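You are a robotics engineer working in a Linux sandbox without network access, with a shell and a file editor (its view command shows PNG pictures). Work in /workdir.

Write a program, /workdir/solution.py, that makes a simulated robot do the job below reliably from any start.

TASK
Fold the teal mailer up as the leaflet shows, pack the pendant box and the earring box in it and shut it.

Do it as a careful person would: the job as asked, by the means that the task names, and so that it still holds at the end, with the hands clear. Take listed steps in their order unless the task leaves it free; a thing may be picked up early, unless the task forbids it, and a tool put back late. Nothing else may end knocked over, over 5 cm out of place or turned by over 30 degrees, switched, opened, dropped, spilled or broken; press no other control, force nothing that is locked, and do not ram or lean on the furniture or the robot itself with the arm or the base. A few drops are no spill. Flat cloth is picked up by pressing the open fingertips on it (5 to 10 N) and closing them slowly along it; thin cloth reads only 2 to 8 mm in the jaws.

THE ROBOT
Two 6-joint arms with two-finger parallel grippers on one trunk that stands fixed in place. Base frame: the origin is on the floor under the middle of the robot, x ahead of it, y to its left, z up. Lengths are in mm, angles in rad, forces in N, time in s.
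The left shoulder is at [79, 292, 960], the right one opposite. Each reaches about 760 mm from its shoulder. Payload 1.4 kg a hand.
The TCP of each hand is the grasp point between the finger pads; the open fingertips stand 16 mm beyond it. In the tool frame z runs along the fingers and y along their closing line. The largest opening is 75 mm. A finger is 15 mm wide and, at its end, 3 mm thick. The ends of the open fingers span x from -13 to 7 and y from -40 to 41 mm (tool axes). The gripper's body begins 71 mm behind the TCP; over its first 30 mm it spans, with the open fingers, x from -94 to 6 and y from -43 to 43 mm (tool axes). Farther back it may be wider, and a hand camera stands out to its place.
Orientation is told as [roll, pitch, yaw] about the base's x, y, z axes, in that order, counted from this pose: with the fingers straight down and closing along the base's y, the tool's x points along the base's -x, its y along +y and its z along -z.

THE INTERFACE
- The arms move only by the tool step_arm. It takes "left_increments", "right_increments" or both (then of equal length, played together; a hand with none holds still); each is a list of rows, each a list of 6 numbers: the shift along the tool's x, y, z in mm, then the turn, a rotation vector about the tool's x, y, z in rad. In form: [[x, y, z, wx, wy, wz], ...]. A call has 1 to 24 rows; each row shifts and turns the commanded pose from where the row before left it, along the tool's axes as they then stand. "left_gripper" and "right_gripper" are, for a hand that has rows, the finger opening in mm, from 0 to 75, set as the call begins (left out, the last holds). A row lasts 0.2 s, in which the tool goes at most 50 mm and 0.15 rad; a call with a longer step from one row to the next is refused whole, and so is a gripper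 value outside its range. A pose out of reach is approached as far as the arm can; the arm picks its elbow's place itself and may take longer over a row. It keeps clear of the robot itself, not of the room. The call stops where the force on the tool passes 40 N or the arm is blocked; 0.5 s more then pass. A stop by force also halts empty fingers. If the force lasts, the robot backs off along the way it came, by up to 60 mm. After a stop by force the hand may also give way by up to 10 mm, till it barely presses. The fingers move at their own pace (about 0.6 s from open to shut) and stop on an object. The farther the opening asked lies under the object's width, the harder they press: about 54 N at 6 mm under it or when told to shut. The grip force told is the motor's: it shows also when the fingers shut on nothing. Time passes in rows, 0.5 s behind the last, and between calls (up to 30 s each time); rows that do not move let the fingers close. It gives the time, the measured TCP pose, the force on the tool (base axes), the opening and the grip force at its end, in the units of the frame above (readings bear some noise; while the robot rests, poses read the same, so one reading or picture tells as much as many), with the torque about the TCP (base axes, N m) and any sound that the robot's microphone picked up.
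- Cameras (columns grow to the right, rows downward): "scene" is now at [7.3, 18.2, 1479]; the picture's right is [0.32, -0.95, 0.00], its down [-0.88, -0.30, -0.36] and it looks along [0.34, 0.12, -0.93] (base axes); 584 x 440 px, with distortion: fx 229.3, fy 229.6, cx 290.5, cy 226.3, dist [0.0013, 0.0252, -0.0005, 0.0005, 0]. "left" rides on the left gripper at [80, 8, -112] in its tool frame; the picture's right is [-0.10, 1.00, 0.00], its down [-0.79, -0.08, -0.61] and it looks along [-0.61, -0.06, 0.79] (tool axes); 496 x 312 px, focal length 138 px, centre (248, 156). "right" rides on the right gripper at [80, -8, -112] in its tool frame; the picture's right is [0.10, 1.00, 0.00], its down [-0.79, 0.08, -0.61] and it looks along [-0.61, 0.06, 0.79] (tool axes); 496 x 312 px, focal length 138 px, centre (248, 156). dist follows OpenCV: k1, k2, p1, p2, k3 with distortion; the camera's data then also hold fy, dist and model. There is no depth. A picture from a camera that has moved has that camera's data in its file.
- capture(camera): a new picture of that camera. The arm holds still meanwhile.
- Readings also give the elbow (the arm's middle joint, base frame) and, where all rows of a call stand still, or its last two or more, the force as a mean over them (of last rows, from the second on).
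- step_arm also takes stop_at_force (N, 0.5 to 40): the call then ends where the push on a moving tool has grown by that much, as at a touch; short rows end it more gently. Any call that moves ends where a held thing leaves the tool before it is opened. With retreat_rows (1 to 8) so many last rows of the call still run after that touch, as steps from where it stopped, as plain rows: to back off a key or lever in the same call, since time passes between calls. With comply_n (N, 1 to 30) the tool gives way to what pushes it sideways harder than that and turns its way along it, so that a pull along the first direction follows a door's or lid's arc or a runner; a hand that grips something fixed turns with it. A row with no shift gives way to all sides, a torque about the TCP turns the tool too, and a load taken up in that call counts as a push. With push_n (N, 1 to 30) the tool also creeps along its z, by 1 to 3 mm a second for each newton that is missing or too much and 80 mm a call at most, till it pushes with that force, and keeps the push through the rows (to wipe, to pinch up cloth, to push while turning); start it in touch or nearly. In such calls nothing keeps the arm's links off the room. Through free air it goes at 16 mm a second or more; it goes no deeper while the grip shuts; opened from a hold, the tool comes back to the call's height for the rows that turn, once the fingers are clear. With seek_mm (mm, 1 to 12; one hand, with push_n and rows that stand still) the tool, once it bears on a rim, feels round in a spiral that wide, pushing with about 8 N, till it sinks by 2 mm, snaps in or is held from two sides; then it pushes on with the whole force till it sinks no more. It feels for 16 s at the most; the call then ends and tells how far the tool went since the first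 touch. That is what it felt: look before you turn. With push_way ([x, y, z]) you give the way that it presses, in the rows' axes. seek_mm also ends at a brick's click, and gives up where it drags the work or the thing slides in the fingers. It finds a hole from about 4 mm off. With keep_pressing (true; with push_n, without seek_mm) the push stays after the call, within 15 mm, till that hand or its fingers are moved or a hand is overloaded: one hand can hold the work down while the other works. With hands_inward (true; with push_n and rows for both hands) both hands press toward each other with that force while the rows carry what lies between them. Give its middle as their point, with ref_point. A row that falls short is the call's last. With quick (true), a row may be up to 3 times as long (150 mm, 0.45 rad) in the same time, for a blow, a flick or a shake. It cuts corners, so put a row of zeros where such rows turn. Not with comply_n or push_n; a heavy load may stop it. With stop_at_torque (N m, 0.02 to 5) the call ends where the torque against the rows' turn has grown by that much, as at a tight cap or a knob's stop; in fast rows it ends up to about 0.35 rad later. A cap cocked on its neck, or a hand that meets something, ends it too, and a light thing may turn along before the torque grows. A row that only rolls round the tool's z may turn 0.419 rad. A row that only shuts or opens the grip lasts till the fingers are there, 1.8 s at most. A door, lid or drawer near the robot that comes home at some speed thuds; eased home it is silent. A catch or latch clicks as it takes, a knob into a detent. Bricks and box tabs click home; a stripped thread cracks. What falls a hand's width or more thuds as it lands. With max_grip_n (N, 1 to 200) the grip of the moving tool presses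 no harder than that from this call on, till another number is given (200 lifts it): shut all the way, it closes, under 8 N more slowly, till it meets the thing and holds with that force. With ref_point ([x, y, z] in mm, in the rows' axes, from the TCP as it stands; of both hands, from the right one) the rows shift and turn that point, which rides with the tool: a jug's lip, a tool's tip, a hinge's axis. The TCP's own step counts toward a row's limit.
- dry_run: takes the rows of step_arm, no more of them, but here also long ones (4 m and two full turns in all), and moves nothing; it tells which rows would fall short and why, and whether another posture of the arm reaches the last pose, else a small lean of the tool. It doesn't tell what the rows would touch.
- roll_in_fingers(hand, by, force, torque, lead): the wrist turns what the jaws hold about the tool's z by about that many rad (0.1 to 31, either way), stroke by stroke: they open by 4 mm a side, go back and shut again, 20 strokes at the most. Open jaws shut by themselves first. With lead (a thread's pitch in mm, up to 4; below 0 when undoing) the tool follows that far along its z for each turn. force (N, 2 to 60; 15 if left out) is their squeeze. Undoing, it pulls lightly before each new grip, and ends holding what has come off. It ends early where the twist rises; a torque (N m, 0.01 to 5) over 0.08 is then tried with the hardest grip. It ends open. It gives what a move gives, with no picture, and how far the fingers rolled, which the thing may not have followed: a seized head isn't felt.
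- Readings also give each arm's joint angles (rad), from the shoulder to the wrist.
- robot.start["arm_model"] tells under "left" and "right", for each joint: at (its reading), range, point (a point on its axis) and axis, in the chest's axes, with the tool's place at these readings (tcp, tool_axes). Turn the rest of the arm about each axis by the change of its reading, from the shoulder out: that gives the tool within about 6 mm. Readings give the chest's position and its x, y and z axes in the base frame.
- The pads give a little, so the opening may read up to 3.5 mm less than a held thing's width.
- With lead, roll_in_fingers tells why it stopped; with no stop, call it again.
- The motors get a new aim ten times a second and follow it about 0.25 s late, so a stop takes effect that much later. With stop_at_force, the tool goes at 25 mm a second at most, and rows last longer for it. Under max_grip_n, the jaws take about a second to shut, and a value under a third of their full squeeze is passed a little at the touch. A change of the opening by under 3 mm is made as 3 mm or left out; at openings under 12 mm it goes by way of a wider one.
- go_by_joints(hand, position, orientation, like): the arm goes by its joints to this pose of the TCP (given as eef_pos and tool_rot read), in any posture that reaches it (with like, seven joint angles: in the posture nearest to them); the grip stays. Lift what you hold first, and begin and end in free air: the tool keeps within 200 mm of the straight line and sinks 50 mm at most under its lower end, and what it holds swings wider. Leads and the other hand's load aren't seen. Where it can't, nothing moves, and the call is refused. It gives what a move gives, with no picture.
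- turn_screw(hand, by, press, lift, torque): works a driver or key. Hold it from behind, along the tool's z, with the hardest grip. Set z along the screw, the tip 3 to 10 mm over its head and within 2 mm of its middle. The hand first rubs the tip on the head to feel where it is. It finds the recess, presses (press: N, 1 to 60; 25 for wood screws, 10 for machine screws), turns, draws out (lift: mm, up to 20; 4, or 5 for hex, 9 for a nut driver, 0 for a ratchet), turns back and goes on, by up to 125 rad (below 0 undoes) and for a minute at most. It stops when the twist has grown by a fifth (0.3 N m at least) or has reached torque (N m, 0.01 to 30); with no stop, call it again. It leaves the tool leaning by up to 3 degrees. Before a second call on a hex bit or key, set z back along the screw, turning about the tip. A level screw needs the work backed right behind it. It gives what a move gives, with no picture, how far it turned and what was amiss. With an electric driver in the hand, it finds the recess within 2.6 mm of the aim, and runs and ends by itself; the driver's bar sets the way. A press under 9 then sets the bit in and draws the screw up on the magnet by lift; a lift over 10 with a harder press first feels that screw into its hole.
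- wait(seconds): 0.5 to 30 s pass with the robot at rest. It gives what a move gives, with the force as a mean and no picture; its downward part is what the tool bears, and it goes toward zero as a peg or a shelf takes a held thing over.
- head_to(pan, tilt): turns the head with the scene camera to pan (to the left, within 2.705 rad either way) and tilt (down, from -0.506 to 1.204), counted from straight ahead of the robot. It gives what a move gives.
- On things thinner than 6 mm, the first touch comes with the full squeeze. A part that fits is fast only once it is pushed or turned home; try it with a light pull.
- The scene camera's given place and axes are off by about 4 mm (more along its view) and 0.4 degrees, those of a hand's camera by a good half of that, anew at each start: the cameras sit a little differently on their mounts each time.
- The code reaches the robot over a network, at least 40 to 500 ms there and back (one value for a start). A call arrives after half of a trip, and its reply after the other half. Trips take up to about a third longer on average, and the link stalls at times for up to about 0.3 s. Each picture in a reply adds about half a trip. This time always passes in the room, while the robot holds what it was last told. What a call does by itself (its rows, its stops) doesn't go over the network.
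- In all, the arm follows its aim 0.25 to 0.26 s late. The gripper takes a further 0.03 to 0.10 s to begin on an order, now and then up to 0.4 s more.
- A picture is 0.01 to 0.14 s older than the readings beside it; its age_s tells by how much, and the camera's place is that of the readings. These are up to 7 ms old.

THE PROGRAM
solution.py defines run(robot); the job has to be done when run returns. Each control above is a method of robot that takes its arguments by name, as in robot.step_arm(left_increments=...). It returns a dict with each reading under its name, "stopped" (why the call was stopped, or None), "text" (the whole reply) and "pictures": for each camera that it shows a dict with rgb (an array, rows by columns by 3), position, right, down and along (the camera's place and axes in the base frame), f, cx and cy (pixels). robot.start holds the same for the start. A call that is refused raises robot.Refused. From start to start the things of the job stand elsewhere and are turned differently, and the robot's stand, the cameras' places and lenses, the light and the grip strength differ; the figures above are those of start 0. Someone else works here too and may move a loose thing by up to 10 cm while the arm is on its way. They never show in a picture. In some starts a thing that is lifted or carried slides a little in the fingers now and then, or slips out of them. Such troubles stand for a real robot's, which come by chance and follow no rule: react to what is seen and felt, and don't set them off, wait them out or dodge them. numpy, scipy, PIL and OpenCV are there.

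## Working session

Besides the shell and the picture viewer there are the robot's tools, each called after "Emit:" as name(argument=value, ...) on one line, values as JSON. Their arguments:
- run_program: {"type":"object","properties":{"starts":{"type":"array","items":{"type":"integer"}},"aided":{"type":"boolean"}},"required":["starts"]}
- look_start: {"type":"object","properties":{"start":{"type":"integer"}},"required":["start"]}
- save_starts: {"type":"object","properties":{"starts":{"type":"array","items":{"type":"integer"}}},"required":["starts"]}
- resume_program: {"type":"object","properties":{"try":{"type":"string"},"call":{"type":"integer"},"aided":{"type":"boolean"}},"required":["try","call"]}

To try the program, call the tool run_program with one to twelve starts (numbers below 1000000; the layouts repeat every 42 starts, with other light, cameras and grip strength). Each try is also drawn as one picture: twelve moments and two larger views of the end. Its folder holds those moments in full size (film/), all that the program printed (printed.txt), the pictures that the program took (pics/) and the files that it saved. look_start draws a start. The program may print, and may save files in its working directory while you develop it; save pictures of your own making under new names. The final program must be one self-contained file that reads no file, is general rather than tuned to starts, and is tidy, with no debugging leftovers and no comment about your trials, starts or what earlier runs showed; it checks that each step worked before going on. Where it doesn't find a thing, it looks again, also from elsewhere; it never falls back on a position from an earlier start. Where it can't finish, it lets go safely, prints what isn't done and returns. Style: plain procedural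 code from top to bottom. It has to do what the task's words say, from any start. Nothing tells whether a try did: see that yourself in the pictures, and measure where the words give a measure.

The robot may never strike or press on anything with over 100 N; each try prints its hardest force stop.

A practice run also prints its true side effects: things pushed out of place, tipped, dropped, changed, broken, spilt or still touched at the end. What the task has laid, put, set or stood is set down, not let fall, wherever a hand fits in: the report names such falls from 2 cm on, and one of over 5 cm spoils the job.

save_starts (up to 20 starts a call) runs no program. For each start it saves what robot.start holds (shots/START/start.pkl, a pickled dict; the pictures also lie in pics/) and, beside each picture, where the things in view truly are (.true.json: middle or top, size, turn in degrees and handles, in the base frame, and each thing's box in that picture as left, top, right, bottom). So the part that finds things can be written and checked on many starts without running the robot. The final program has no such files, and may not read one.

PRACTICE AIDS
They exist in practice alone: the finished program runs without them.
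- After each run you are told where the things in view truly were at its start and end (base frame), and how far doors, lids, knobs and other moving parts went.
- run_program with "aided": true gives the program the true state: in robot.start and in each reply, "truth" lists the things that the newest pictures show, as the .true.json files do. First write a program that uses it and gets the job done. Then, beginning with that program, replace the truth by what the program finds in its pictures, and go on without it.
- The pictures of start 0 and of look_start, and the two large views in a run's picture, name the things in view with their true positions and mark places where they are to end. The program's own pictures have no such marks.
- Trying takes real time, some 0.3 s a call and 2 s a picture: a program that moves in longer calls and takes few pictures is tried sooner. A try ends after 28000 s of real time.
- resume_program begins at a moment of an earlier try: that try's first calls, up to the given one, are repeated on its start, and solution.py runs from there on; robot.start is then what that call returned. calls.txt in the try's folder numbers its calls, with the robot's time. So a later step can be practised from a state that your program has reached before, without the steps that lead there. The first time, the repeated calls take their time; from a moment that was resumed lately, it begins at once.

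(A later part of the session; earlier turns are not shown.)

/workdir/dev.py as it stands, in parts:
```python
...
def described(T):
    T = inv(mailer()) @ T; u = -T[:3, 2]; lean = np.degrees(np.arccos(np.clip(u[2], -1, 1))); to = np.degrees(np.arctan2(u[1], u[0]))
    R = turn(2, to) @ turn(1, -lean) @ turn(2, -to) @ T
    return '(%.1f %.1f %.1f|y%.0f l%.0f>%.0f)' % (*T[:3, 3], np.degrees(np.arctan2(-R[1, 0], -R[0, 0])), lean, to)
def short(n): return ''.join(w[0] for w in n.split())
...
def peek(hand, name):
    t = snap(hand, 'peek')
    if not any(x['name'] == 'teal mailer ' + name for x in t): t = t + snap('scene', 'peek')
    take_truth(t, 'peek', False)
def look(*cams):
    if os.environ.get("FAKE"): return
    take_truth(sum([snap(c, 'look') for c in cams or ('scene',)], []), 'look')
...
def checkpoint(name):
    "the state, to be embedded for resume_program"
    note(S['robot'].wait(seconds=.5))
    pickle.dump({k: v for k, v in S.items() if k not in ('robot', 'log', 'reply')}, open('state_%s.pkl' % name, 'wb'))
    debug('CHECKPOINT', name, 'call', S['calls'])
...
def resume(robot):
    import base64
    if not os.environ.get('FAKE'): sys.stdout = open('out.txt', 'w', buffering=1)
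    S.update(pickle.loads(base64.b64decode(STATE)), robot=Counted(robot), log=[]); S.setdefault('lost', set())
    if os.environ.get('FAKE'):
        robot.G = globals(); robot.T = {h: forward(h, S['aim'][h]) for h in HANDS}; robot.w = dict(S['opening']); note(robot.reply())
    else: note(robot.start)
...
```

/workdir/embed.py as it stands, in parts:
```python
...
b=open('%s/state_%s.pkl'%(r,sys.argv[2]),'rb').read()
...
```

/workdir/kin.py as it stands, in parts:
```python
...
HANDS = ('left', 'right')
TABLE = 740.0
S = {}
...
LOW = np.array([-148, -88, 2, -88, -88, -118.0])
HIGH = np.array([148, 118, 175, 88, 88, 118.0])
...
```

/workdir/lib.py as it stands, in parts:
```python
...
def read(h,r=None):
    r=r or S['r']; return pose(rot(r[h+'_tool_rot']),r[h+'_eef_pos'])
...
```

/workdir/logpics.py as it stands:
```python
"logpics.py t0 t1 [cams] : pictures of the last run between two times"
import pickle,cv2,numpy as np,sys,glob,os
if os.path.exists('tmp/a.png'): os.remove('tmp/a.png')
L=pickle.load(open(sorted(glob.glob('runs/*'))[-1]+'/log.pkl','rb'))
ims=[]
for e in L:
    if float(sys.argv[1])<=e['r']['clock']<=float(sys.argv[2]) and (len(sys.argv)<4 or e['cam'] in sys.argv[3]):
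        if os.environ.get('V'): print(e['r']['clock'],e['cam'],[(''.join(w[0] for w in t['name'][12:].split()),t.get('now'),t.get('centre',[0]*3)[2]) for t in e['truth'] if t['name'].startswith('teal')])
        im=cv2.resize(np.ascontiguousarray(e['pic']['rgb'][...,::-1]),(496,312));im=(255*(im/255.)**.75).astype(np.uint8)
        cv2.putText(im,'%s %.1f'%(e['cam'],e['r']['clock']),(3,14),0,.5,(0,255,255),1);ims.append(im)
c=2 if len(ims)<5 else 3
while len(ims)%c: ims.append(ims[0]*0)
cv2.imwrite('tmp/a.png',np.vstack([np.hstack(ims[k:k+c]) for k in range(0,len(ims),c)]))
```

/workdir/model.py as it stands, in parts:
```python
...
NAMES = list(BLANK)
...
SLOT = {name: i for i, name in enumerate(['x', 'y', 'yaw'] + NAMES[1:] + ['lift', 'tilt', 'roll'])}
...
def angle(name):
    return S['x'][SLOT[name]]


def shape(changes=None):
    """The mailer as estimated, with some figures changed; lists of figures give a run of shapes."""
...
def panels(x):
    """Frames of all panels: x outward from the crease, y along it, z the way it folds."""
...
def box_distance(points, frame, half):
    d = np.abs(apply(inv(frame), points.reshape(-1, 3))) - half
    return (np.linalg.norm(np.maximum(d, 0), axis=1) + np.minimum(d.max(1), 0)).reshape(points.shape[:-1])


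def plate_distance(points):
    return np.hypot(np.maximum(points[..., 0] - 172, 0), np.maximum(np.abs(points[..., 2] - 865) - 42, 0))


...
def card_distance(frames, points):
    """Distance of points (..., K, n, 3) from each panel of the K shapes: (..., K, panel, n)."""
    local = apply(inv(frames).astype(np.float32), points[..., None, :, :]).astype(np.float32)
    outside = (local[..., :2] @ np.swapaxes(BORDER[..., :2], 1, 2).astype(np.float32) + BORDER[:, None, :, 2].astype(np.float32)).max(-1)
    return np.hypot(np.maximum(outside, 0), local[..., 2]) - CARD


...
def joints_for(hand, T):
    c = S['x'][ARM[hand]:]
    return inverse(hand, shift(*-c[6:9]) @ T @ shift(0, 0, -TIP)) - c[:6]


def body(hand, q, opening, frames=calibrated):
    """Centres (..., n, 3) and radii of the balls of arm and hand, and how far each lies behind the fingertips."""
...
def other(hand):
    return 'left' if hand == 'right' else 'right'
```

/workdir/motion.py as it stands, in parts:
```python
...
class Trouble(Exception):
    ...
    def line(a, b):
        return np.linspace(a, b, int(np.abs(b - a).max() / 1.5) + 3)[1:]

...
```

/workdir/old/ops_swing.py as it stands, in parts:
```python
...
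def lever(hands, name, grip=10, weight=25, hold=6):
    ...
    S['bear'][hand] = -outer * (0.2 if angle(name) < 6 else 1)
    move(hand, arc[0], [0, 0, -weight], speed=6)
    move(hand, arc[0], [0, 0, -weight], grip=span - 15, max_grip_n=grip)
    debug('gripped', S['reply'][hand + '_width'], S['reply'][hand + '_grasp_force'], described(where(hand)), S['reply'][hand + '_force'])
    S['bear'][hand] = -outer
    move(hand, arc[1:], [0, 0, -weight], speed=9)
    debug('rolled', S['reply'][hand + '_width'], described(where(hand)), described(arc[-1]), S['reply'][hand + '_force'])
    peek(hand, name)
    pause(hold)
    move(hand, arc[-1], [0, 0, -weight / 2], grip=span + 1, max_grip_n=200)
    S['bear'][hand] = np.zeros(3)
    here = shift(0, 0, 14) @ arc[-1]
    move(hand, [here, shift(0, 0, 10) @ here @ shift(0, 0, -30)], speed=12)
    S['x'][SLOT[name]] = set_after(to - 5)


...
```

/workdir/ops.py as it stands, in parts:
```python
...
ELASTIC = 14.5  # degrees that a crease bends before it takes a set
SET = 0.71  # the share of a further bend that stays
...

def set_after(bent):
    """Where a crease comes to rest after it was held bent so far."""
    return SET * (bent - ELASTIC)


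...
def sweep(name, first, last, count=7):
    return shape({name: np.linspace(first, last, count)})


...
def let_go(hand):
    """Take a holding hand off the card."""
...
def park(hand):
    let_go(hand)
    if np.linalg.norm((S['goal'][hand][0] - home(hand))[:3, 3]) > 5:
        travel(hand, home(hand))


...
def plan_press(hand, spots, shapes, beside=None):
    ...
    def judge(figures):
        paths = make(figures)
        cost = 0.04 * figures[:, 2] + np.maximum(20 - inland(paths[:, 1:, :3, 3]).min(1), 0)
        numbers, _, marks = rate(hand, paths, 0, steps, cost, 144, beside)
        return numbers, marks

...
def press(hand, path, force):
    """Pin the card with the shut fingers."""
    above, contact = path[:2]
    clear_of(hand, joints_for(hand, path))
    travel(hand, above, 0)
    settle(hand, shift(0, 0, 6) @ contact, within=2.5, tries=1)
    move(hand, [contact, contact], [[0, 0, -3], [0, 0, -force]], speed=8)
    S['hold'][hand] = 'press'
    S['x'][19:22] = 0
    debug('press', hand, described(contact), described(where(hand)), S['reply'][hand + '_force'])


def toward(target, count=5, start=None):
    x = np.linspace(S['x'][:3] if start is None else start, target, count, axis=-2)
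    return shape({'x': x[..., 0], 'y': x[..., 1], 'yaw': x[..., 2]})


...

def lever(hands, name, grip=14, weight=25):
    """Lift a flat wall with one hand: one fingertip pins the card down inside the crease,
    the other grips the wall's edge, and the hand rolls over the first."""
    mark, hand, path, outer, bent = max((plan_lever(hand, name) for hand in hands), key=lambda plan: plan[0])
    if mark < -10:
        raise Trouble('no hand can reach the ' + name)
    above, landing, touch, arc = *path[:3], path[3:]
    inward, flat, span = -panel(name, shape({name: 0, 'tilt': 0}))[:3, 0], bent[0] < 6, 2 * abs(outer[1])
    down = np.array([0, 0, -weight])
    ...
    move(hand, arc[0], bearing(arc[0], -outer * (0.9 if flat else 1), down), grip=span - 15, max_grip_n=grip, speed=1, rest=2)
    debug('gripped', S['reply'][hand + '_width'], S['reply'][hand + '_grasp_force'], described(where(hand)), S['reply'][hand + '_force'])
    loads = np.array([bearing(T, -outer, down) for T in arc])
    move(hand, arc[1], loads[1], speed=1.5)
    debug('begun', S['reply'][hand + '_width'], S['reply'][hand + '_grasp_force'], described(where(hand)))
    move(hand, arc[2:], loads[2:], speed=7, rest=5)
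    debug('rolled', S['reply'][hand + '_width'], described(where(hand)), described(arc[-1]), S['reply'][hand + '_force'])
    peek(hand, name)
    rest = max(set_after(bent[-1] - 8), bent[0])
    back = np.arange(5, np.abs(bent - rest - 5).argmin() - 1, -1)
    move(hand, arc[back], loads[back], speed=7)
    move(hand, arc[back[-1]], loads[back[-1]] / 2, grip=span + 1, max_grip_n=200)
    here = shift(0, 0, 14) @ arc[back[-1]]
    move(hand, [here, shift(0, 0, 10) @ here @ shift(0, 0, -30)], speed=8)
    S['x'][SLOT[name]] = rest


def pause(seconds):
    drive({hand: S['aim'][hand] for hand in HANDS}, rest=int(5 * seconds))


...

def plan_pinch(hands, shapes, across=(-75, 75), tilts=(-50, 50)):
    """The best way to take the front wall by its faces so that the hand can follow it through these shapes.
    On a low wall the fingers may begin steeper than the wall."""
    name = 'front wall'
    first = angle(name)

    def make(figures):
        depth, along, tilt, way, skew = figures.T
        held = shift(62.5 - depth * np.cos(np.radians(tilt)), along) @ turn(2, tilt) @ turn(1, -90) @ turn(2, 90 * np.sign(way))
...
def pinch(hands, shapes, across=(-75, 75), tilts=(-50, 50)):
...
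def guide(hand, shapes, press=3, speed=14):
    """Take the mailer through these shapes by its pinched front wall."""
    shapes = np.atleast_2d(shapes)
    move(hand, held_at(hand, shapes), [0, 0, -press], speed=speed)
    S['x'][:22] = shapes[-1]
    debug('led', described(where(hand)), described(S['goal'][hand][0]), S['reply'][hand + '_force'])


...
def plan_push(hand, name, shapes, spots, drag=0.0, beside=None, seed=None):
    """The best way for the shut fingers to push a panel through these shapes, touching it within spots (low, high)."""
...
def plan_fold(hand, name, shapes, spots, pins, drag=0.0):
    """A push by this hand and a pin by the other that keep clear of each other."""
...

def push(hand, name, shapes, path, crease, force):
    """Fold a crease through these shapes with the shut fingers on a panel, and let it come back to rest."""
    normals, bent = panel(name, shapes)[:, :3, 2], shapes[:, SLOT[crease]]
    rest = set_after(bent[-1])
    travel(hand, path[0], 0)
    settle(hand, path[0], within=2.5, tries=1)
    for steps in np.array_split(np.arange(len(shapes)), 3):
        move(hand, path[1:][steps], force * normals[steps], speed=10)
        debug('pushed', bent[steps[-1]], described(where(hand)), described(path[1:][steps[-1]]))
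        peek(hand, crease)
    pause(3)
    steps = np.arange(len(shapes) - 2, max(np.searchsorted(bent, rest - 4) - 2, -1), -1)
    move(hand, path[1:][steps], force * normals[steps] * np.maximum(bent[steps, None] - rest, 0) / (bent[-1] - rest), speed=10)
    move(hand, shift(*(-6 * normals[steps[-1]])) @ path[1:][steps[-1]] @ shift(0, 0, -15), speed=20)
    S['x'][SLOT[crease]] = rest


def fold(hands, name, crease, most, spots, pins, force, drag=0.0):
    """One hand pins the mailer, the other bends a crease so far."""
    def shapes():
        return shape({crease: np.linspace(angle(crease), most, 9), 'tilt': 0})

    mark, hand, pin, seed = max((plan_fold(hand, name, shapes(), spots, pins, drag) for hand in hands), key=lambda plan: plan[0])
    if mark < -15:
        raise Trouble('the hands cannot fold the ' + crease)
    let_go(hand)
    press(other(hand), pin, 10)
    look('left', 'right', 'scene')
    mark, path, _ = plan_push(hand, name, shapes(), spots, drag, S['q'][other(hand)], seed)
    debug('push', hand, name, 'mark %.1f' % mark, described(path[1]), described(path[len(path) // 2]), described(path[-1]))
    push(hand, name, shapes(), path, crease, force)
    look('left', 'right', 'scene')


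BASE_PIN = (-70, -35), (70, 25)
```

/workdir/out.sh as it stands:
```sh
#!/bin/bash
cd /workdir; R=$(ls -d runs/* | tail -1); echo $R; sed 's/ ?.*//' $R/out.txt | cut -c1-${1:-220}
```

```bash
cd /workdir && sed 's/ ?.*//' runs/037_start15/out.txt | cut -c1-130 | grep TRUTH; python3 logpics.py 186 215
```

```text
 132.7 TRUTH peek ([418.0, 91.0, 741.0], -16.0, 0) fw 38.2 lbe 0.7
 136.8 TRUTH peek ([420.0, 92.0, 893.0], -16.0, 39) fw 55.4 bw 3.8 lbe 0.7
 139.1 TRUTH peek ([421.0, 103.0, 984.0], -15.0, 71) fw 64.4 bw 5.3 l 4.1 lbe 0.7
 140.2 TRUTH peek ([414.0, 92.0, 974.0], -17.0, 77) fw 71.2 bw 11.3 l 10.8 lbe 0.7
 141.5 TRUTH peek ([416.0, 97.0, 950.0], -16.0, 69) fw 79.6 bw 12.2 l 11.4 lbe 0.7
 143.5 TRUTH peek ([423.0, 119.0, 864.0], -16.0, 42) fw 106.0 bw 10.5 l 9.1 lbe 0.7
 146.4 TRUTH peek ([444.0, 171.0, 805.0], -13.0, 27) fw 114.4 bw 9.5 l 8.8 lbe 0.7
 148.5 TRUTH peek ([460.0, 228.0, 788.0], -15.0, 24) fw 120.7 bw 9.5 l 8.8 lbe 0.7
 157.2 TRUTH peek ([460.0, 228.0, 788.0], -15.0, 24) fw 120.7 bw 9.5 l 8.8 lbe 0.6
 160.3 TRUTH peek ([422.0, 106.0, 821.0], -17.0, 22) fw 79.8 bw 3.3 l 3.3 lbe 0.6
 162.7 TRUTH peek ([405.0, 60.0, 745.0], -16.0, 2) fw 88.2 bw 1.2 lbe 0.6 rbe 1.5 row 1.3
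 162.7 TRUTH look ([405.0, 59.0, 745.0], -16.0, 2) fw 88.2 bw 1.2 lbe 0.6 rbe 1.4 row 1.0 rlw 1.4
 184.8 TRUTH look ([406.0, 59.0, 744.0], -16.0, 1) fw 88.5 bw 1.0 lbe 0.6 rbe 1.4 row 1.1 rlw 1.3
```

View /workdir/tmp/a.png

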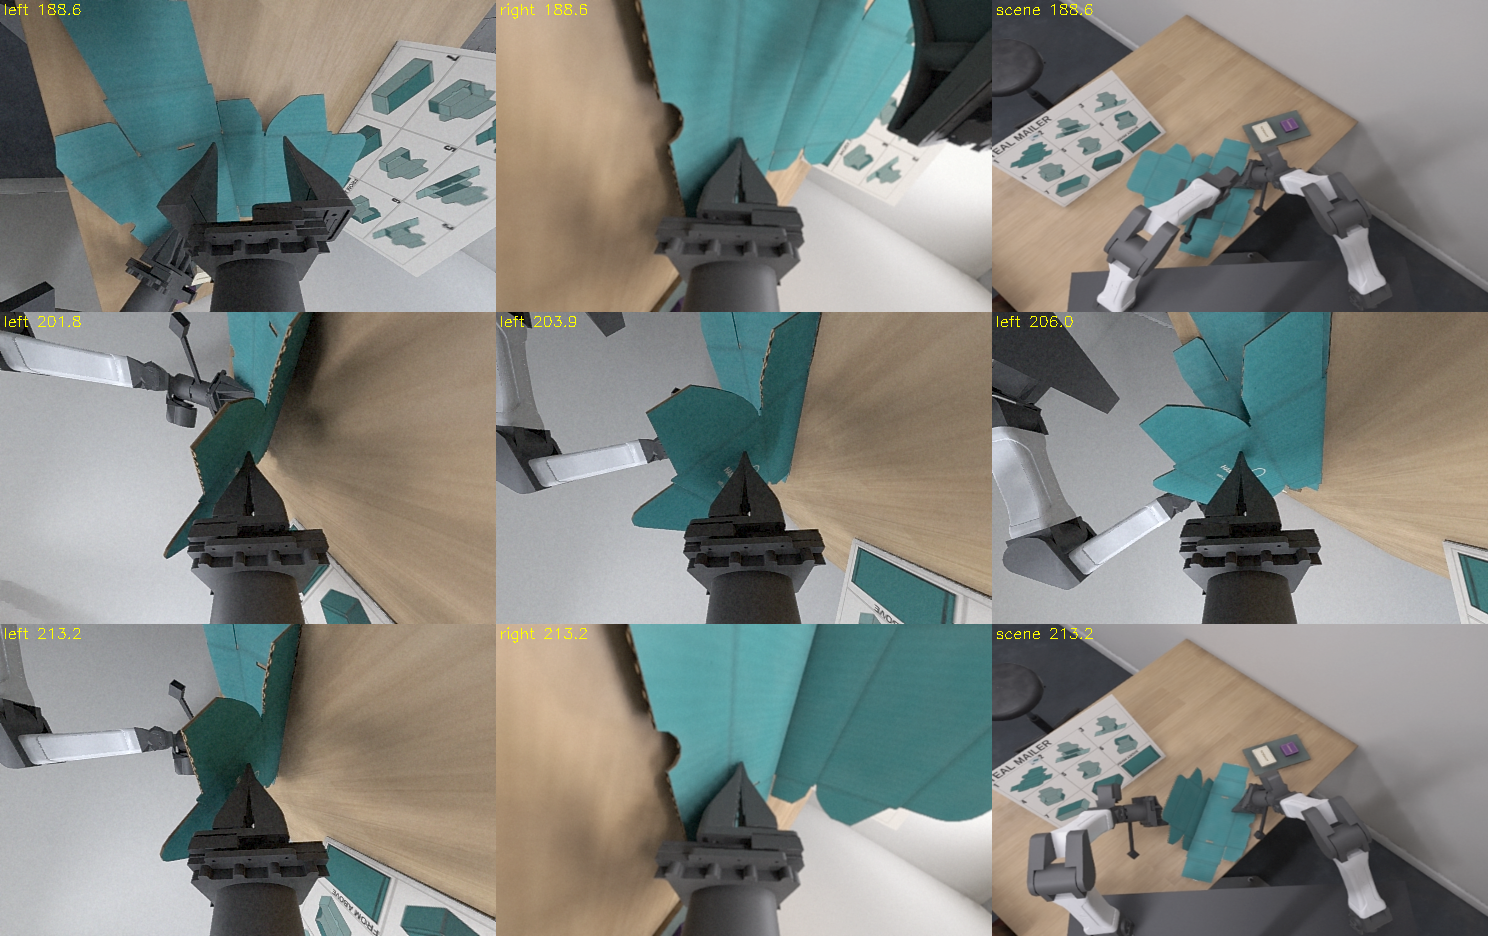

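```bash
cd /workdir
python3 - <<'EOF'
s=open('ops.py').read()
s=s.replace("def push(hand, name, shapes, path, crease, force):","def push(hand, name, shapes, path, crease, force, hold):")
s=s.replace("    rest = set_after(bent[-1])\n    travel","    rest = set_after(bent[-1], hold)\n    travel")
s=s.replace("    pause(3)\n","    pause(hold)\n    peek(hand, crease)\n")
s=s.replace("def fold(hands, name, crease, most, spots, pins, force, drag=0.0):","def fold(hands, name, crease, most, hold, spots, pins, force, drag=0.0):")
s=s.replace("push(hand, name, shapes(), path, crease, force)","push(hand, name, shapes(), path, crease, force, hold)")
s=s.replace('''def set_after(bent):
    """Where a crease comes to rest after it was held bent so far."""
    return SET * (bent - ELASTIC)''','''def set_after(bent, seconds=1):
    """Where a crease comes to rest after it was held bent so far."""
    return (1 - 0.4 * np.exp(-seconds / 40)) * (bent - ELASTIC)''')
s=s.replace("""    above, contact = path[:2]
    clear_of""","""    above, contact = path[:2]
    let_go(hand)
    clear_of""")
open('ops.py','w').write(s)
EOF
python3 embed.py 41 b
cat > x1.py <<'EOF'
from dev import *
def job(robot):
    resume(robot)
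    shapes = sweep('back wall', angle('back wall'), 106, 5)
    mark, path, _ = plan_push('left', 'lid', shapes, ((18, -65), (35, 65)), 0, S['q']['right'])
    push('left', 'lid', shapes, path, 'back wall', 1.3, 90)
    look('left', 'right', 'scene')
    checkpoint('a')
    fold(['right'], 'front wall', 'front wall', 115, 40, ((45, -70), (56, 70)), [((-150, -40), (-60, 30))], 2.4, 12)
    checkpoint('b')
EOF
./mk.sh kin.py model.py motion.py ops.py dev.py state.py x1.py && time python3 fake.py 15 | cut -c1-170 | grep -v TRUTH
```

```text
041_start15 call 132
   4.7 pushed 79.67500000000001 (-35.5 73.0 93.4|y51 l54>110) (-35.5 73.0 93.4|y51 l54>110)
   6.2 pushed 97.225 (-35.5 43.9 95.5|y48 l44>115) (-35.5 43.9 95.5|y48 l44>115)
   7.5 pushed 106.0 (-35.5 29.9 93.4|y62 l39>129) (-35.5 29.9 93.4|y62 l39>129)
 113.8 CHECKPOINT a call 167
 113.8 plan right front wall push 8.6 pin 7.1 (19.4 -103.9 7.9|y-3 l58>-98) (19.4 -38.5 39.5|y-21 l29>-121) (-150.0 29.4 6.2|y82 l30>116)
 120.7 press left (-150.0 29.4 6.2|y82 l30>116) (-150.0 29.4 6.2|y82 l30>116) [0, 0, 0]
 120.7 push right front wall mark 8.8 (59.9 -105.5 9.8|y2 l59>-102) (59.9 -74.5 43.8|y10 l52>-107) (59.9 -35.3 40.3|y28 l58>-93)
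 125.4 pushed 42.1 (59.9 -93.7 30.9|y4 l54>-106) (59.9 -93.7 30.9|y4 l54>-106)
 126.9 pushed 78.55 (59.9 -64.3 46.3|y13 l52>-105) (59.9 -64.3 46.3|y13 l52>-105)
 128.2 pushed 115.0 (59.9 -35.3 40.3|y28 l58>-93) (59.9 -35.3 40.3|y28 l58>-93)
 177.1 CHECKPOINT b call 197
calls 47 cpu 8
real	0m8.480s
user	0m8.207s
sys	0m0.356s
```

Emit:
resume_program(try="041_start15", call=132, aided=true)

```text
start 15: the program ran to its end; ended at 403 s after 69 calls; force stops 0; side effects: parcel left side is still touched; picture: runs/042_start15/film.png
truly, at the start (base frame, mm): teal mailer middle [446.0, 45.0, 741.0], turned -75.0 degrees; pendant box middle [646.0, -106.0, 762.0], turned -159.0 degrees; teal mailer inside top [450.0, 46.0, 743.0], turned -75.0 degrees; earring box middle [674.0, -192.0, 761.0], turned -159.0 degrees; teal mailer left inner wall middle [398.0, 233.0, 741.0], turned to -0.0 degrees (shut 90.0, open 0.0); mailer leaflet middle [601.0, 436.0, 873.0], turned -47.0 degrees; teal mailer left wall top middle [406.0, 200.0, 741.0], turned to -0.0 degrees (shut 90.0, open 0.0); teal mailer left outer wall middle [415.0, 166.0, 741.0], turned to -0.0 degrees (shut 90.0, open 0.0); teal mailer left front ear middle [339.0, 133.0, 741.0], turned to -0.0 degrees (shut 90.0, open 0.0); teal mailer left back ear middle [497.0, 175.0, 741.0], turned to 0.0 degrees (shut 90.0, open 0.0)
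truly, at the end (base frame, mm): teal mailer middle [428.0, 100.0, 741.0], turned 0.0 degrees; pendant box middle [646.0, -107.0, 762.0], turned -159.0 degrees; teal mailer inside top [428.0, 104.0, 743.0], turned 0.0 degrees; earring box middle [674.0, -193.0, 761.0], turned -159.0 degrees; teal mailer left outer wall middle [303.0, 100.0, 741.0], turned to -0.0 degrees (shut 90.0, open 0.0); teal mailer left wall top middle [268.0, 100.0, 742.0], turned to 0.6 degrees (shut 90.0, open 0.0); teal mailer left back ear middle [315.0, 163.0, 769.0], turned to 0.5 degrees (shut 90.0, open 0.0); teal mailer left inner wall middle [234.0, 100.0, 742.0], turned to -0.0 degrees (shut 90.0, open 0.0); teal mailer front wall middle [428.0, 19.0, 752.0], turned to 19.2 degrees (shut 90.0, open 0.0); teal mailer left front ear middle [315.0, 20.0, 752.0], turned to 0.5 degrees (shut 90.0, open 0.0); teal mailer left lid wing middle [323.0, 194.0, 846.0], turned to 1.1 degrees (shut 90.0, open 0.0); teal mailer back wall middle [428.0, 164.0, 771.0], turned to 67.4 degrees (shut 90.0, open 0.0); teal mailer right front ear middle [540.0, 20.0, 751.0], turned to 0.0 degrees (shut 90.0, open 0.0); teal mailer lid middle [428.0, 194.0, 846.0], turned to 0.7 degrees (shut 90.0, open 0.0); teal mailer right outer wall middle [553.0, 100.0, 742.0], turned to 0.3 degrees (shut 90.0, open 0.0); teal mailer tuck flap middle [428.0, 223.0, 918.0], turned to 0.3 degrees (shut 90.0, open 0.0)
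truly, parts that move: teal mailer left inner wall turns from 90 (shut) to 0 (open) degrees: -0 at the start, -0 to -0 on the way, -0 at the end; teal mailer left wall top turns from 90 (shut) to 0 (open) degrees: -0 at the start, -0 to 0.6 on the way, 0.6 at the end; teal mailer left outer wall turns from 90 (shut) to 0 (open) degrees: -0 at the start, -0 to 2.6 on the way, -0 at the end; teal mailer left front ear turns from 90 (shut) to 0 (open) degrees: -0 at the start, -0 to 0.7 on the way, 0.5 at the end; teal mailer left back ear turns from 90 (shut) to 0 (open) degrees: 0 at the start, 0 to 1.5 on the way, 0.5 at the end; teal mailer front wall turns from 90 (shut) to 0 (open) degrees: 18 at the start, 17.8 to 42 on the way, 19.2 at the end; teal mailer back wall turns from 90 (shut) to 0 (open) degrees: 0 at the start, 0 to 131.1 on the way, 67.4 at the end; teal mailer right front ear turns from 90 (shut) to 0 (open) degrees: 0.1 at the start, 0 to 0.1 on the way, 0 at the end
```

```bash
cd /workdir && ./out.sh 200
```

```text
runs/042_start15
 221.0 pushed 79.67500000000001 (-33.0 72.1 99.5|y52 l56>111) (-35.5 73.0 93.4|y51 l54>110)
 221.0 TRUTH peek ([411.0, 55.0, 741.0], -18.0, 0) fw 17.8 bw 81.5 l 1.2 llw 1.3
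 222.5 pushed 97.225 (-41.5 40.8 98.6|y48 l45>113) (-35.5 43.9 95.5|y48 l44>115)
 222.5 TRUTH peek ([411.0, 55.0, 741.0], -18.0, 0) fw 17.8 bw 98.9 l 1.2 llw 1.3
 223.8 pushed 106.0 (-41.8 27.2 94.5|y61 l40>126) (-35.5 29.9 93.4|y62 l39>129)
 223.8 TRUTH peek ([411.0, 55.0, 741.0], -18.0, 0) fw 17.8 bw 107.3 l 1.2 llw 1.3
 324.9 TRUTH peek ([411.0, 55.0, 741.0], -18.0, 0) fw 17.8 bw 106.9 l 1.3 llw 1.2
 327.7 TRUTH look ([411.0, 55.0, 741.0], -18.0, 0) fw 17.8 bw 72.3 l 1.3 llw 1.2
 329.1 CHECKPOINT a call 167
 329.1 plan right front wall push 8.9 pin 14.5 (46.3 -104.8 10.0|y1 l58>-97) (46.3 -36.6 40.2|y-4 l55>-108) (-119.0 15.8 3.6|y-19 l6>118)
 343.5 press left (-119.0 15.8 3.6|y-19 l6>118) (-117.1 15.8 3.5|y-20 l6>122) [0.0, -0.4, 6.1]
 343.5 TRUTH look ([411.0, 55.0, 741.0], -18.0, 0) fw 17.8 bw 70.9 l 1.3 lfe 0.5 llw 1.2
 343.5 push right front wall mark 9.1 (43.6 -105.1 10.3|y1 l58>-96) (43.6 -74.8 43.4|y-17 l55>-105) (43.6 -36.1 40.4|y-4 l58>-103)
 350.8 pushed 42.1 (44.4 -92.0 32.8|y-11 l57>-102) (43.6 -92.8 31.5|y-12 l56>-102)
 350.8 TRUTH peek ([412.0, 58.0, 746.0], -17.0, 3) fw 36.1 bw 70.7 l 1.2 lfe 0.5 low 2.6 lwt 0.6 llw 1.2
 352.3 pushed 78.55 (46.0 -66.3 43.5|y-16 l56>-107) (43.6 -64.8 46.0|y-17 l55>-106)
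 352.3 TRUTH peek ([423.0, 77.0, 747.0], -9.0, 3) fw 42.0 bw 68.7 l 0.8 lfe 0.5 low 2.6 lwt 0.6 llw 1.2
 353.6 pushed 115.0 (53.4 -39.8 36.6|y-7 l57>-106) (43.6 -36.1 40.4|y-4 l58>-103)
 353.6 TRUTH peek ([428.0, 100.0, 746.0], 0.0, 3) fw 38.2 bw 67.5 l 0.8 lfe 0.5 lbe 0.5 low 2.5 lwt 0.6 llw 1.1
 399.1 TRUTH peek ([428.0, 101.0, 746.0], 0.0, 3) fw 37.8 bw 67.5 l 0.7 lfe 0.5 lbe 0.5 low 2.5 lwt 0.6 llw 1.1
 401.3 TRUTH look ([428.0, 100.0, 741.0], 0.0, 0) fw 19.2 bw 67.4 l 0.7 lfe 0.5 lbe 0.5 lwt 0.6 llw 1.1
 402.7 CHECKPOINT b call 201
```

```bash
cd /workdir
python3 - <<'EOF'
s=open('ops.py').read()
s=s.replace("return (1 - 0.4 * np.exp(-seconds / 40)) * (bent - ELASTIC)","return (0.83 - 0.23 * np.exp(-seconds / 20)) * (bent - ELASTIC)")
s=s.replace("press(other(hand), pin, 10)","press(other(hand), pin, 20)")
s=s.replace("cost = 0.04 * figures[:, 2] +","cost = 0.04 * figures[:, 2] + 0.04 * np.abs(figures[:, 3:] - np.mean(spots, 0)).sum(1) +")
s=s.replace("""    rest = max(set_after(bent[-1] - 8), bent[0])
""","""    pause(hold)
    rest = max(set_after(bent[-1] - 8, hold), bent[0])
""")
s=s.replace("def lever(hands, name, grip=14, weight=25):","def lever(hands, name, hold=10, grip=14, weight=25):")
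s=s.replace("def plan_pinch(hands, shapes, across=(-75, 75), tilts=(-50, 50)):","def plan_pinch(hands, shapes, across=(-75, 75), tilts=(-55, 55)):")
s+='''

def stand_front_wall(hands, most, hold):
    """Bend the front wall by its faces; the lid may give way to the hand."""
    bent = np.linspace(max(angle('front wall'), 60), most, 5)
    hand = pinch(hands, shape({'front wall': bent, 'back wall': np.minimum(angle('back wall'), np.interp(bent, [90, most], [90, 72]))}))
    guide(hand, sweep('front wall', angle('front wall'), most, 6)[1:], 4)
    peek(hand, 'front wall')
    pause(hold)
    guide(hand, sweep('front wall', most, set_after(most, hold), 3)[1:])
    let_go(hand)
    look('left', 'right', 'scene')
'''
open('ops.py','w').write(s)
EOF
python3 embed.py 41 a
cat > x1.py <<'EOF'
from dev import *
def job(robot):
    resume(robot)
    lever(['left'], 'front wall')
    look('left', 'right', 'scene')
    fold(['left'], 'lid', 'back wall', 123, 50, ((30, -65), (70, 65)), [BASE_PIN], 1.3, 25)
    checkpoint('a')
    stand_front_wall(['right'], 123, 50)
    checkpoint('b')
    for name in ('left front ear', 'left back ear'):
        fold(['left'], name, name, 130, 20, ((28, -12), (36, 12)), [((-30, -35), (70, 25))], 1.0)
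    checkpoint('c')
EOF
./mk.sh kin.py model.py motion.py ops.py dev.py state.py x1.py && time python3 fake.py 15 | cut -c1-170 | grep -v "TRUTH\|pushed"
```

```text
041_start15 call 109
   0.0 lever left front wall 75.75961313223843 mark 8.5 (-34.8 -76.4 6.8|y-0 l6>90) (-34.8 -57.6 30.6|y1 l57>92)
   3.9 touch [ 0.7  1.9 -0. ] (-34.8 -74.3 9.3|y-0 l2>89) [0, 0, 0]
   7.1 gripped 59.0 0 (-34.8 -76.4 6.8|y-0 l6>90) [0, 0, 0]
  10.0 begun 59.0 0 (-34.8 -75.1 11.8|y0 l14>90)
  13.9 rolled 59.0 (-34.8 -57.6 30.6|y1 l57>92) (-34.8 -57.6 30.6|y1 l57>92) [0, 0, 0]
  31.9 plan left lid push 6.7 pin 8.2 (-65.0 169.5 53.9|y42 l81>132) (-65.0 0.8 92.5|y86 l50>169) (3.7 -33.2 5.5|y13 l41>-89)
  40.7 press right (3.7 -33.2 5.5|y13 l41>-89) (3.7 -33.2 5.5|y13 l41>-89) [0, 0, 0]
  40.7 push left lid mark 8.2 (-64.7 171.7 55.2|y42 l85>132) (-64.7 90.1 114.3|y82 l68>154) (-64.7 -0.9 94.4|y95 l48>164)
 114.5 CHECKPOINT a call 155
Traceback (most recent call last):
  File "solution.py", line 998, in run
    try: job(robot)
         ~~~^^^^^^^
  File "solution.py", line 1009, in job
    stand_front_wall(['right'], 123, 50)
    ~~~~~~~~~~~~~~~~^^^^^^^^^^^^^^^^^^^^
  File "solution.py", line 914, in stand_front_wall
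    hand = pinch(hands, shape({'front wall': bent, 'back wall': np.minimum(angle('back wall'), np.interp(bent, [90, most], [90, 72]))}))
  File "solution.py", line 789, in pinch
    raise Trouble('no hand can take the ' + name)
Trouble: no hand can take the front wall
calls 35 cpu 7
real	0m7.987s
user	0m7.710s
sys	0m0.391s
```

```bash
cd /workdir && cat > off.py <<'EOF'
"offline planning: from off import *; load(run, name)"
import os; os.environ['FAKE']='1'
import ops, dev, pickle, glob, builtins
from dev import *
import motion, model
def load(run,name):
    S.update(pickle.load(open(glob.glob('/workdir/runs/%03d*/state_%s.pkl'%(run,name))[0],'rb'))); S['reply']={'clock':0,'text':''}
for m in (ops,motion): m.debug=lambda *a: None; m.described=described
def put(**k):
    for n,v in k.items():
        n={short(m):m for m in NAMES[1:]}.get(n,n); S['x'][SLOT[n]]=v
def why(hand,path,shapes,opening=0,touching=1.0):
    q=joints_for(hand,path); c,r,b=body(hand,q,opening); slack=np.maximum(0,16-.3*b)*touching-r
    d=card_distance(panels(np.atleast_2d(shapes)),c)+slack
    k=np.unravel_index(d.argmin(),d.shape)
    lim=np.minimum(q-LOW,HIGH-q); j=np.unravel_index(lim.argmin(),lim.shape)
    return 'table %.0f card %.0f(%s step %d ball %d h%.0f) plate %.0f joint%d %.0f(step %d) '%((c[...,2]-TABLE+slack).min(),d.min(),short(NAMES[k[1]]),k[0],k[2],b[k[2]],(plate_distance(c)-r-12)[...,4:].min(),j[1],lim.min(),j[0])+' '.join('%s %.0f'%(n,(box_distance(c,*t)+slack).min()) for n,t in S['things'].items() if n in('board','leaflet'))
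EOF
cat > tmp/t1.py <<'EOF'
import sys; sys.path.insert(0,'/workdir')
from off import *
load(41,'a'); put(fw=39)
for yaw in (-5,-20,-45,-70):
  for bw in (27,88):
    put(bw=bw,yaw=yaw)
    for hand in HANDS:
        most=123
        bent=np.linspace(60,most,5); sh=shape({'front wall':bent,'back wall':np.minimum(bw,np.interp(bent,[90,most],[90,72]))})
        m,h,ap,arc,sk=plan_pinch([hand],sh)
        print(yaw,bw,hand,'%.1f'%m,described(ap[2]),described(arc[-1]),why(hand,arc,sh,3),'|',why(hand,ap[:3],shape(),32,.4))
EOF
python3 tmp/t1.py
```

```text
-5 27 left 2.1 (33.2 -83.2 22.5|y-9 l44>-140) (33.2 -31.2 32.7|y10 l45>139) table 44 card 7(fw step 4 ball 44 h38) plate 82 joint3 27(step 0) leaflet 235 board 144 | table 17 card 13(fw step 2 ball 37 h28) plate 51 joint3 7(step 0) leaflet 332 board 134
-5 27 right -5.4 (-8.7 -80.5 22.8|y-13 l52>-133) (-8.7 -32.0 31.6|y10 l45>139) table 43 card 6(fw step 4 ball 44 h38) plate 40 joint3 5(step 4) leaflet 260 board 182 | table 15 card 15(fw step 2 ball 43 h38) plate 8 joint2 22(step 0) leaflet 360 board 173
-5 88 left -48.3 (-2.3 -87.1 28.7|y-16 l59>-160) (-2.3 -27.2 38.9|y17 l60>158) table 18 card -2(llw step 4 ball 9 h200) plate 11 joint4 32(step 0) leaflet 285 board 191 | table 8 card 1(lfe step 2 ball 84 h132) plate 1 joint4 29(step 0) leaflet 360 board 176
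-5 88 right -107.6 (-6.9 -86.9 28.5|y-15 l59>-160) (-6.9 -27.4 38.6|y17 l60>158) table 19 card -18(llw step 4 ball 8 h200) plate 9 joint4 27(step 4) leaflet 287 board 196 | table 9 card 5(lfe step 2 ball 84 h132) plate -5 joint2 21(step 0) leaflet 363 board 181
-20 27 left 7.2 (37.6 -80.9 24.8|y-15 l56>-129) (37.6 -31.0 33.0|y10 l44>138) table 45 card 8(fw step 1 ball 37 h28) plate 67 joint4 47(step 0) leaflet 234 board 164 | table 16 card 14(fw step 2 ball 84 h132) plate 21 joint3 12(step 0) leaflet 350 board 159
-20 27 right -91.0 (40.8 -84.9 24.9|y170 l47>-147) (40.8 -29.6 35.2|y-168 l48>145) table 29 card -10(fw step 1 ball 79 h98) plate 10 joint3 -2(step 4) leaflet 262 board 167 | table 19 card -7(fw step 2 ball 79 h98) plate -5 joint5 10(step 2) leaflet 348 board 157
-20 88 left -18.9 (31.6 -79.9 23.0|y-13 l53>-130) (31.6 -32.1 31.3|y9 l44>138) table 43 card -3(tf step 4 ball 9 h200) plate 62 joint4 47(step 0) leaflet 236 board 169 | table 15 card 14(fw step 2 ball 84 h132) plate 17 joint3 18(step 0) leaflet 351 board 164
-20 88 right -127.1 (65.4 -84.2 23.8|y169 l47>-148) (65.4 -30.4 34.1|y-168 l49>145) table 26 card -20(l step 4 ball 8 h200) plate 27 joint3 0(step 4) leaflet 253 board 143 | table 17 card -9(fw step 2 ball 79 h98) plate 6 joint5 6(step 2) leaflet 337 board 133
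-45 27 left 8.6 (72.6 -78.0 22.9|y-8 l53>-111) (72.6 -32.9 30.1|y5 l36>119) table 43 card 8(fw step 4 ball 38 h28) plate 84 joint3 30(step 4) leaflet 247 board 116 | table 14 card 18(fw step 2 ball 37 h28) plate 19 joint3 25(step 0) leaflet 369 board 163
-45 27 right -703.8 (-75.0 -82.5 22.6|y-171 l44>-46) (-75.0 -31.4 32.5|y171 l43>45) table 45 card 8(fw step 0 ball 38 h28) plate 33 joint3 -88(step 4) leaflet 278 board 145 | table 17 card 14(fw step 2 ball 38 h28) plate 19 joint5 29(step 0) leaflet 373 board 185
-45 88 left 5.2 (75.0 -77.4 21.2|y-5 l49>-106) (75.0 -33.8 28.8|y4 l35>111) table 42 card 6(l step 4 ball 8 h200) plate 88 joint3 14(step 4) leaflet 247 board 107 | table 14 card 17(fw step 2 ball 43 h38) plate 29 joint3 9(step 0) leaflet 367 board 159
-45 88 right -707.5 (-73.3 -84.2 24.3|y-171 l43>-42) (-73.3 -30.1 34.4|y171 l44>42) table 47 card -6(tf step 3 ball 8 h200) plate 37 joint3 -88(step 4) leaflet 278 board 140 | table 19 card 13(fw step 2 ball 38 h28) plate 25 joint5 27(step 0) leaflet 375 board 179
-70 27 left 1.6 (56.8 -81.7 20.7|y-5 l36>-120) (56.8 -32.5 30.8|y5 l37>119) table 43 card 8(fw step 1 ball 37 h28) plate 43 joint3 4(step 4) leaflet 250 board 119 | table 16 card 13(fw step 2 ball 37 h28) plate 11 joint4 59(step 0) leaflet 384 board 215
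-70 27 right 1.9 (16.3 -85.6 27.5|y-162 l59>-27) (16.3 -28.2 37.4|y164 l57>25) table 26 card 6(fw step 4 ball 43 h38) plate 54 joint3 3(step 4) leaflet 268 board 106 | table 15 card 14(fw step 2 ball 44 h38) plate 14 joint2 21(step 0) leaflet 376 board 177
-70 88 left -91.6 (75.0 -84.0 23.6|y-10 l45>-143) (75.0 -30.5 33.9|y10 l46>141) table 45 card -19(tf step 4 ball 8 h200) plate 35 joint3 42(step 4) leaflet 254 board 135 | table 18 card 10(fw step 2 ball 84 h132) plate 1 joint2 46(step 0) leaflet 355 board 208
-70 88 right -4.8 (68.7 -80.4 23.8|y14 l55>-48) (68.7 -31.6 32.1|y-10 l45>40) table 34 card 3(rfe step 4 ball 54 h50) plate 86 joint3 1(step 4) leaflet 293 board 74 | table 14 card 15(rfe step 2 ball 53 h50) plate 20 joint2 17(step 0) leaflet 394 board 185
```

```bash
cd /workdir && python3 - <<'EOF'
s=open('ops.py').read()
a=s.index("def stand_front_wall(")
s=s[:a]+'''def stand_front_wall(hands, most, hold, place):
    """Bend the front wall by its faces, and move the mailer to a place meanwhile; the lid may give way to the hand."""
    upright = sweep('front wall', max(angle('front wall'), 60), 90, 2)
    moving = toward(place, 3)[1:]
    moving[:, SLOT['front wall']] = 90
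    bending = np.array([moving[-1]] * 3)
    bending[:, SLOT['front wall']] = most - 16, most, set_after(most, hold)
    yielding = bending[:2].copy()
    yielding[:, SLOT['back wall']] = np.minimum(angle('back wall'), [80, 72])
    hand = pinch(hands, np.vstack([upright, moving, yielding]))
    guide(hand, np.vstack([upright, moving, bending[:2]]), 4)
    peek(hand, 'front wall')
    pause(hold)
    guide(hand, bending[2])
    let_go(hand)
    look('left', 'right', 'scene')
'''
open('ops.py','w').write(s)
EOF
cat > x1.py <<'EOF'
from dev import *
def job(robot):
    resume(robot)
    lever(['left'], 'front wall')
    look('left', 'right', 'scene')
    fold(['left'], 'lid', 'back wall', 123, 50, ((30, -65), (70, 65)), [BASE_PIN], 1.3, 25)
    checkpoint('a')
    park('right')
    stand_front_wall(['left'], 123, 50, (380, 80, -48))
    checkpoint('b')
    for name in ('left front ear', 'left back ear'):
        fold(['left'], name, name, 130, 20, ((28, -12), (36, 12)), [((-30, -35), (70, 25))], 1.0)
    checkpoint('c')
    for name in ('right front ear', 'right back ear'):
        fold(['right'], name, name, 130, 20, ((28, -12), (36, 12)), [((-70, -35), (30, 25))], 1.0)
    checkpoint('d')
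EOF
./mk.sh kin.py model.py motion.py ops.py dev.py state.py x1.py && time python3 fake.py 15 | cut -c1-170 | grep -v "TRUTH\|pushed" | tail -n +6
```

```text
  31.9 plan left lid push 6.7 pin 8.2 (-65.0 169.5 53.9|y42 l81>132) (-65.0 0.8 92.5|y86 l50>169) (3.7 -33.2 5.5|y13 l41>-89)
  40.7 press right (3.7 -33.2 5.5|y13 l41>-89) (3.7 -33.2 5.5|y13 l41>-89) [0, 0, 0]
  40.7 push left lid mark 8.2 (-64.7 171.7 55.2|y42 l85>132) (-64.7 90.1 114.3|y82 l68>154) (-64.7 -0.9 94.4|y95 l48>164)
 114.5 CHECKPOINT a call 155
Traceback (most recent call last):
  File "solution.py", line 1004, in run
    try: job(robot)
         ~~~^^^^^^^
  File "solution.py", line 1016, in job
    stand_front_wall(['left'], 123, 50, (380, 80, -48))
    ~~~~~~~~~~~~~~~~^^^^^^^^^^^^^^^^^^^^^^^^^^^^^^^^^^^
  File "solution.py", line 920, in stand_front_wall
    hand = pinch(hands, np.vstack([upright, moving, yielding]))
  File "solution.py", line 789, in pinch
    raise Trouble('no hand can take the ' + name)
Trouble: no hand can take the front wall
calls 38 cpu 7
real	0m7.805s
user	0m7.570s
sys	0m0.351s
```

```bash
cd /workdir && cat > tmp/t1.py <<'EOF'
import sys; sys.path.insert(0,'/workdir')
from off import *
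load(41,'a'); put(fw=45,bw=88)
for place in [(380,80,-48),(380,80,-40),(400,60,-40),(413,58,-20)]:
    most=123
    upright = sweep('front wall', max(angle('front wall'), 60), 90, 2)
    moving = toward(place, 3)[1:]
    moving[:, SLOT['front wall']] = 90
    bending = np.array([moving[-1]] * 2)
    bending[:, SLOT['front wall']] = most - 16, most
    bending[:, SLOT['back wall']] = 80,72
    sh=np.vstack([upright, moving, bending]); hand='left'
    m,h,ap,arc,sk=plan_pinch([hand],sh)
    print(place,hand,'%.1f'%m,described(ap[2]),described(arc[-1]),why(hand,arc,sh,3),'|',why(hand,ap[:3],shape(),32,.4))
EOF
python3 tmp/t1.py
```

```text
(380, 80, -48) left -26.3 (75.0 -77.3 26.7|y-12 l51>-131) (12.6 -54.0 31.7|y-19 l44>110) table 43 card -5(tf step 5 ball 8 h200) plate 86 joint3 43(step 0) leaflet 260 board 128 | table 19 card 14(fw step 2 ball 84 h132) plate 60 joint3 10(step 0) leaflet 330 board 122
(380, 80, -40) left -11.2 (75.0 -77.8 25.5|y-11 l47>-134) (20.8 -46.6 31.2|y-11 l44>117) table 43 card -0(tf step 5 ball 8 h200) plate 84 joint3 42(step 0) leaflet 248 board 128 | table 19 card 15(fw step 2 ball 84 h132) plate 64 joint3 22(step 0) leaflet 329 board 122
(400, 60, -40) left -8.1 (74.5 -77.3 26.6|y-12 l51>-132) (46.0 -58.2 31.7|y-11 l44>118) table 43 card 1(tf step 5 ball 8 h200) plate 102 joint3 44(step 0) leaflet 248 board 129 | table 19 card 13(fw step 2 ball 84 h132) plate 60 joint3 14(step 0) leaflet 330 board 123
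(413, 58, -20) left -17.9 (37.7 -76.5 26.0|y-12 l51>-130) (37.6 -32.6 30.8|y9 l43>136) table 43 card -3(tf step 5 ball 9 h200) plate 68 joint3 47(step 0) leaflet 233 board 162 | table 18 card 15(fw step 2 ball 84 h132) plate 27 joint3 18(step 0) leaflet 345 board 157
```

```bash
cd /workdir && cat > tmp/t1.py <<'EOF'
import sys; sys.path.insert(0,'/workdir')
from off import *
import ops
ops.debug=print
load(41,'a')
for place in [(413,58,-20),(400,60,-35),(390,70,-50)]:
  for bw in (12,27):
    put(fw=88,bw=bw,x=place[0],y=place[1],yaw=place[2])
    sh=sweep('back wall',bw,123,9)
    print(place,bw)
    plan_fold('left','lid',sh,((40,-70),(90,70)),[((-70,-42),(85,25))],35)
    plan_fold('left','lid',sh,((40,20),(90,70)),[((100,-42),(140,40))],35)
EOF
python3 tmp/t1.py
```

```text
(413, 58, -20) 12
plan left lid push -1.2 pin 5.3 (-67.3 197.2 12.6|y77 l57>157) (-67.3 -3.5 96.9|y28 l22>148) (0.3 -42.0 5.9|y-4 l52>-84)
plan left lid push 2.3 pin 5.4 (-69.8 203.7 19.7|y78 l64>165) (-69.8 -8.4 103.1|y36 l41>126) (121.0 -42.0 5.8|y-5 l52>-86)
(413, 58, -20) 27
plan left lid push 9.7 pin 5.0 (-65.5 181.8 59.6|y58 l84>145) (-65.5 -1.3 95.3|y41 l28>173) (32.2 -42.0 5.2|y-1 l53>-90)
plan left lid push 9.9 pin 6.8 (-65.7 183.8 61.6|y45 l86>137) (-65.7 -3.6 97.0|y48 l35>143) (138.4 -42.0 6.9|y69 l43>-58)
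(400, 60, -35) 12
plan left lid push 2.6 pin 5.0 (-70.0 202.1 19.1|y68 l62>161) (-70.0 -6.1 102.5|y84 l49>158) (26.0 -42.0 5.4|y-0 l53>-94)
plan left lid push -1.6 pin 12.9 (-70.0 202.9 13.3|y84 l54>172) (-70.0 -6.2 102.1|y35 l34>156) (129.4 -0.0 5.8|y13 l35>-52)
(400, 60, -35) 27
plan left lid push 10.2 pin 5.2 (-69.6 188.3 61.8|y66 l82>151) (-69.6 -6.4 100.2|y52 l68>129) (-12.5 -42.0 5.4|y-2 l54>-88)
plan left lid push 8.5 pin 12.4 (-66.9 182.3 56.5|y55 l74>144) (-66.9 -2.0 93.8|y65 l63>136) (137.9 4.3 4.8|y32 l36>-54)
(390, 70, -50) 12
plan left lid push -10.6 pin 2.8 (-70.0 204.3 3.8|y102 l41>167) (-70.0 -5.9 101.7|y132 l50>-174) (12.1 -42.0 6.3|y-179 l44>-65)
plan left lid push -7.8 pin 13.4 (-67.1 194.1 12.1|y77 l60>168) (-67.1 -0.9 94.9|y48 l35>171) (122.8 -1.2 6.2|y28 l32>-16)
(390, 70, -50) 27
plan left lid push 6.3 pin 3.8 (-70.0 191.0 59.9|y81 l75>165) (-70.0 -7.8 101.1|y79 l78>131) (-2.1 -41.8 5.3|y-3 l48>-89)
plan left lid push 6.3 pin 13.2 (-69.0 186.7 58.9|y75 l79>165) (-69.0 -4.7 98.1|y-6 l41>-175) (126.1 -3.4 5.9|y27 l31>-25)
```

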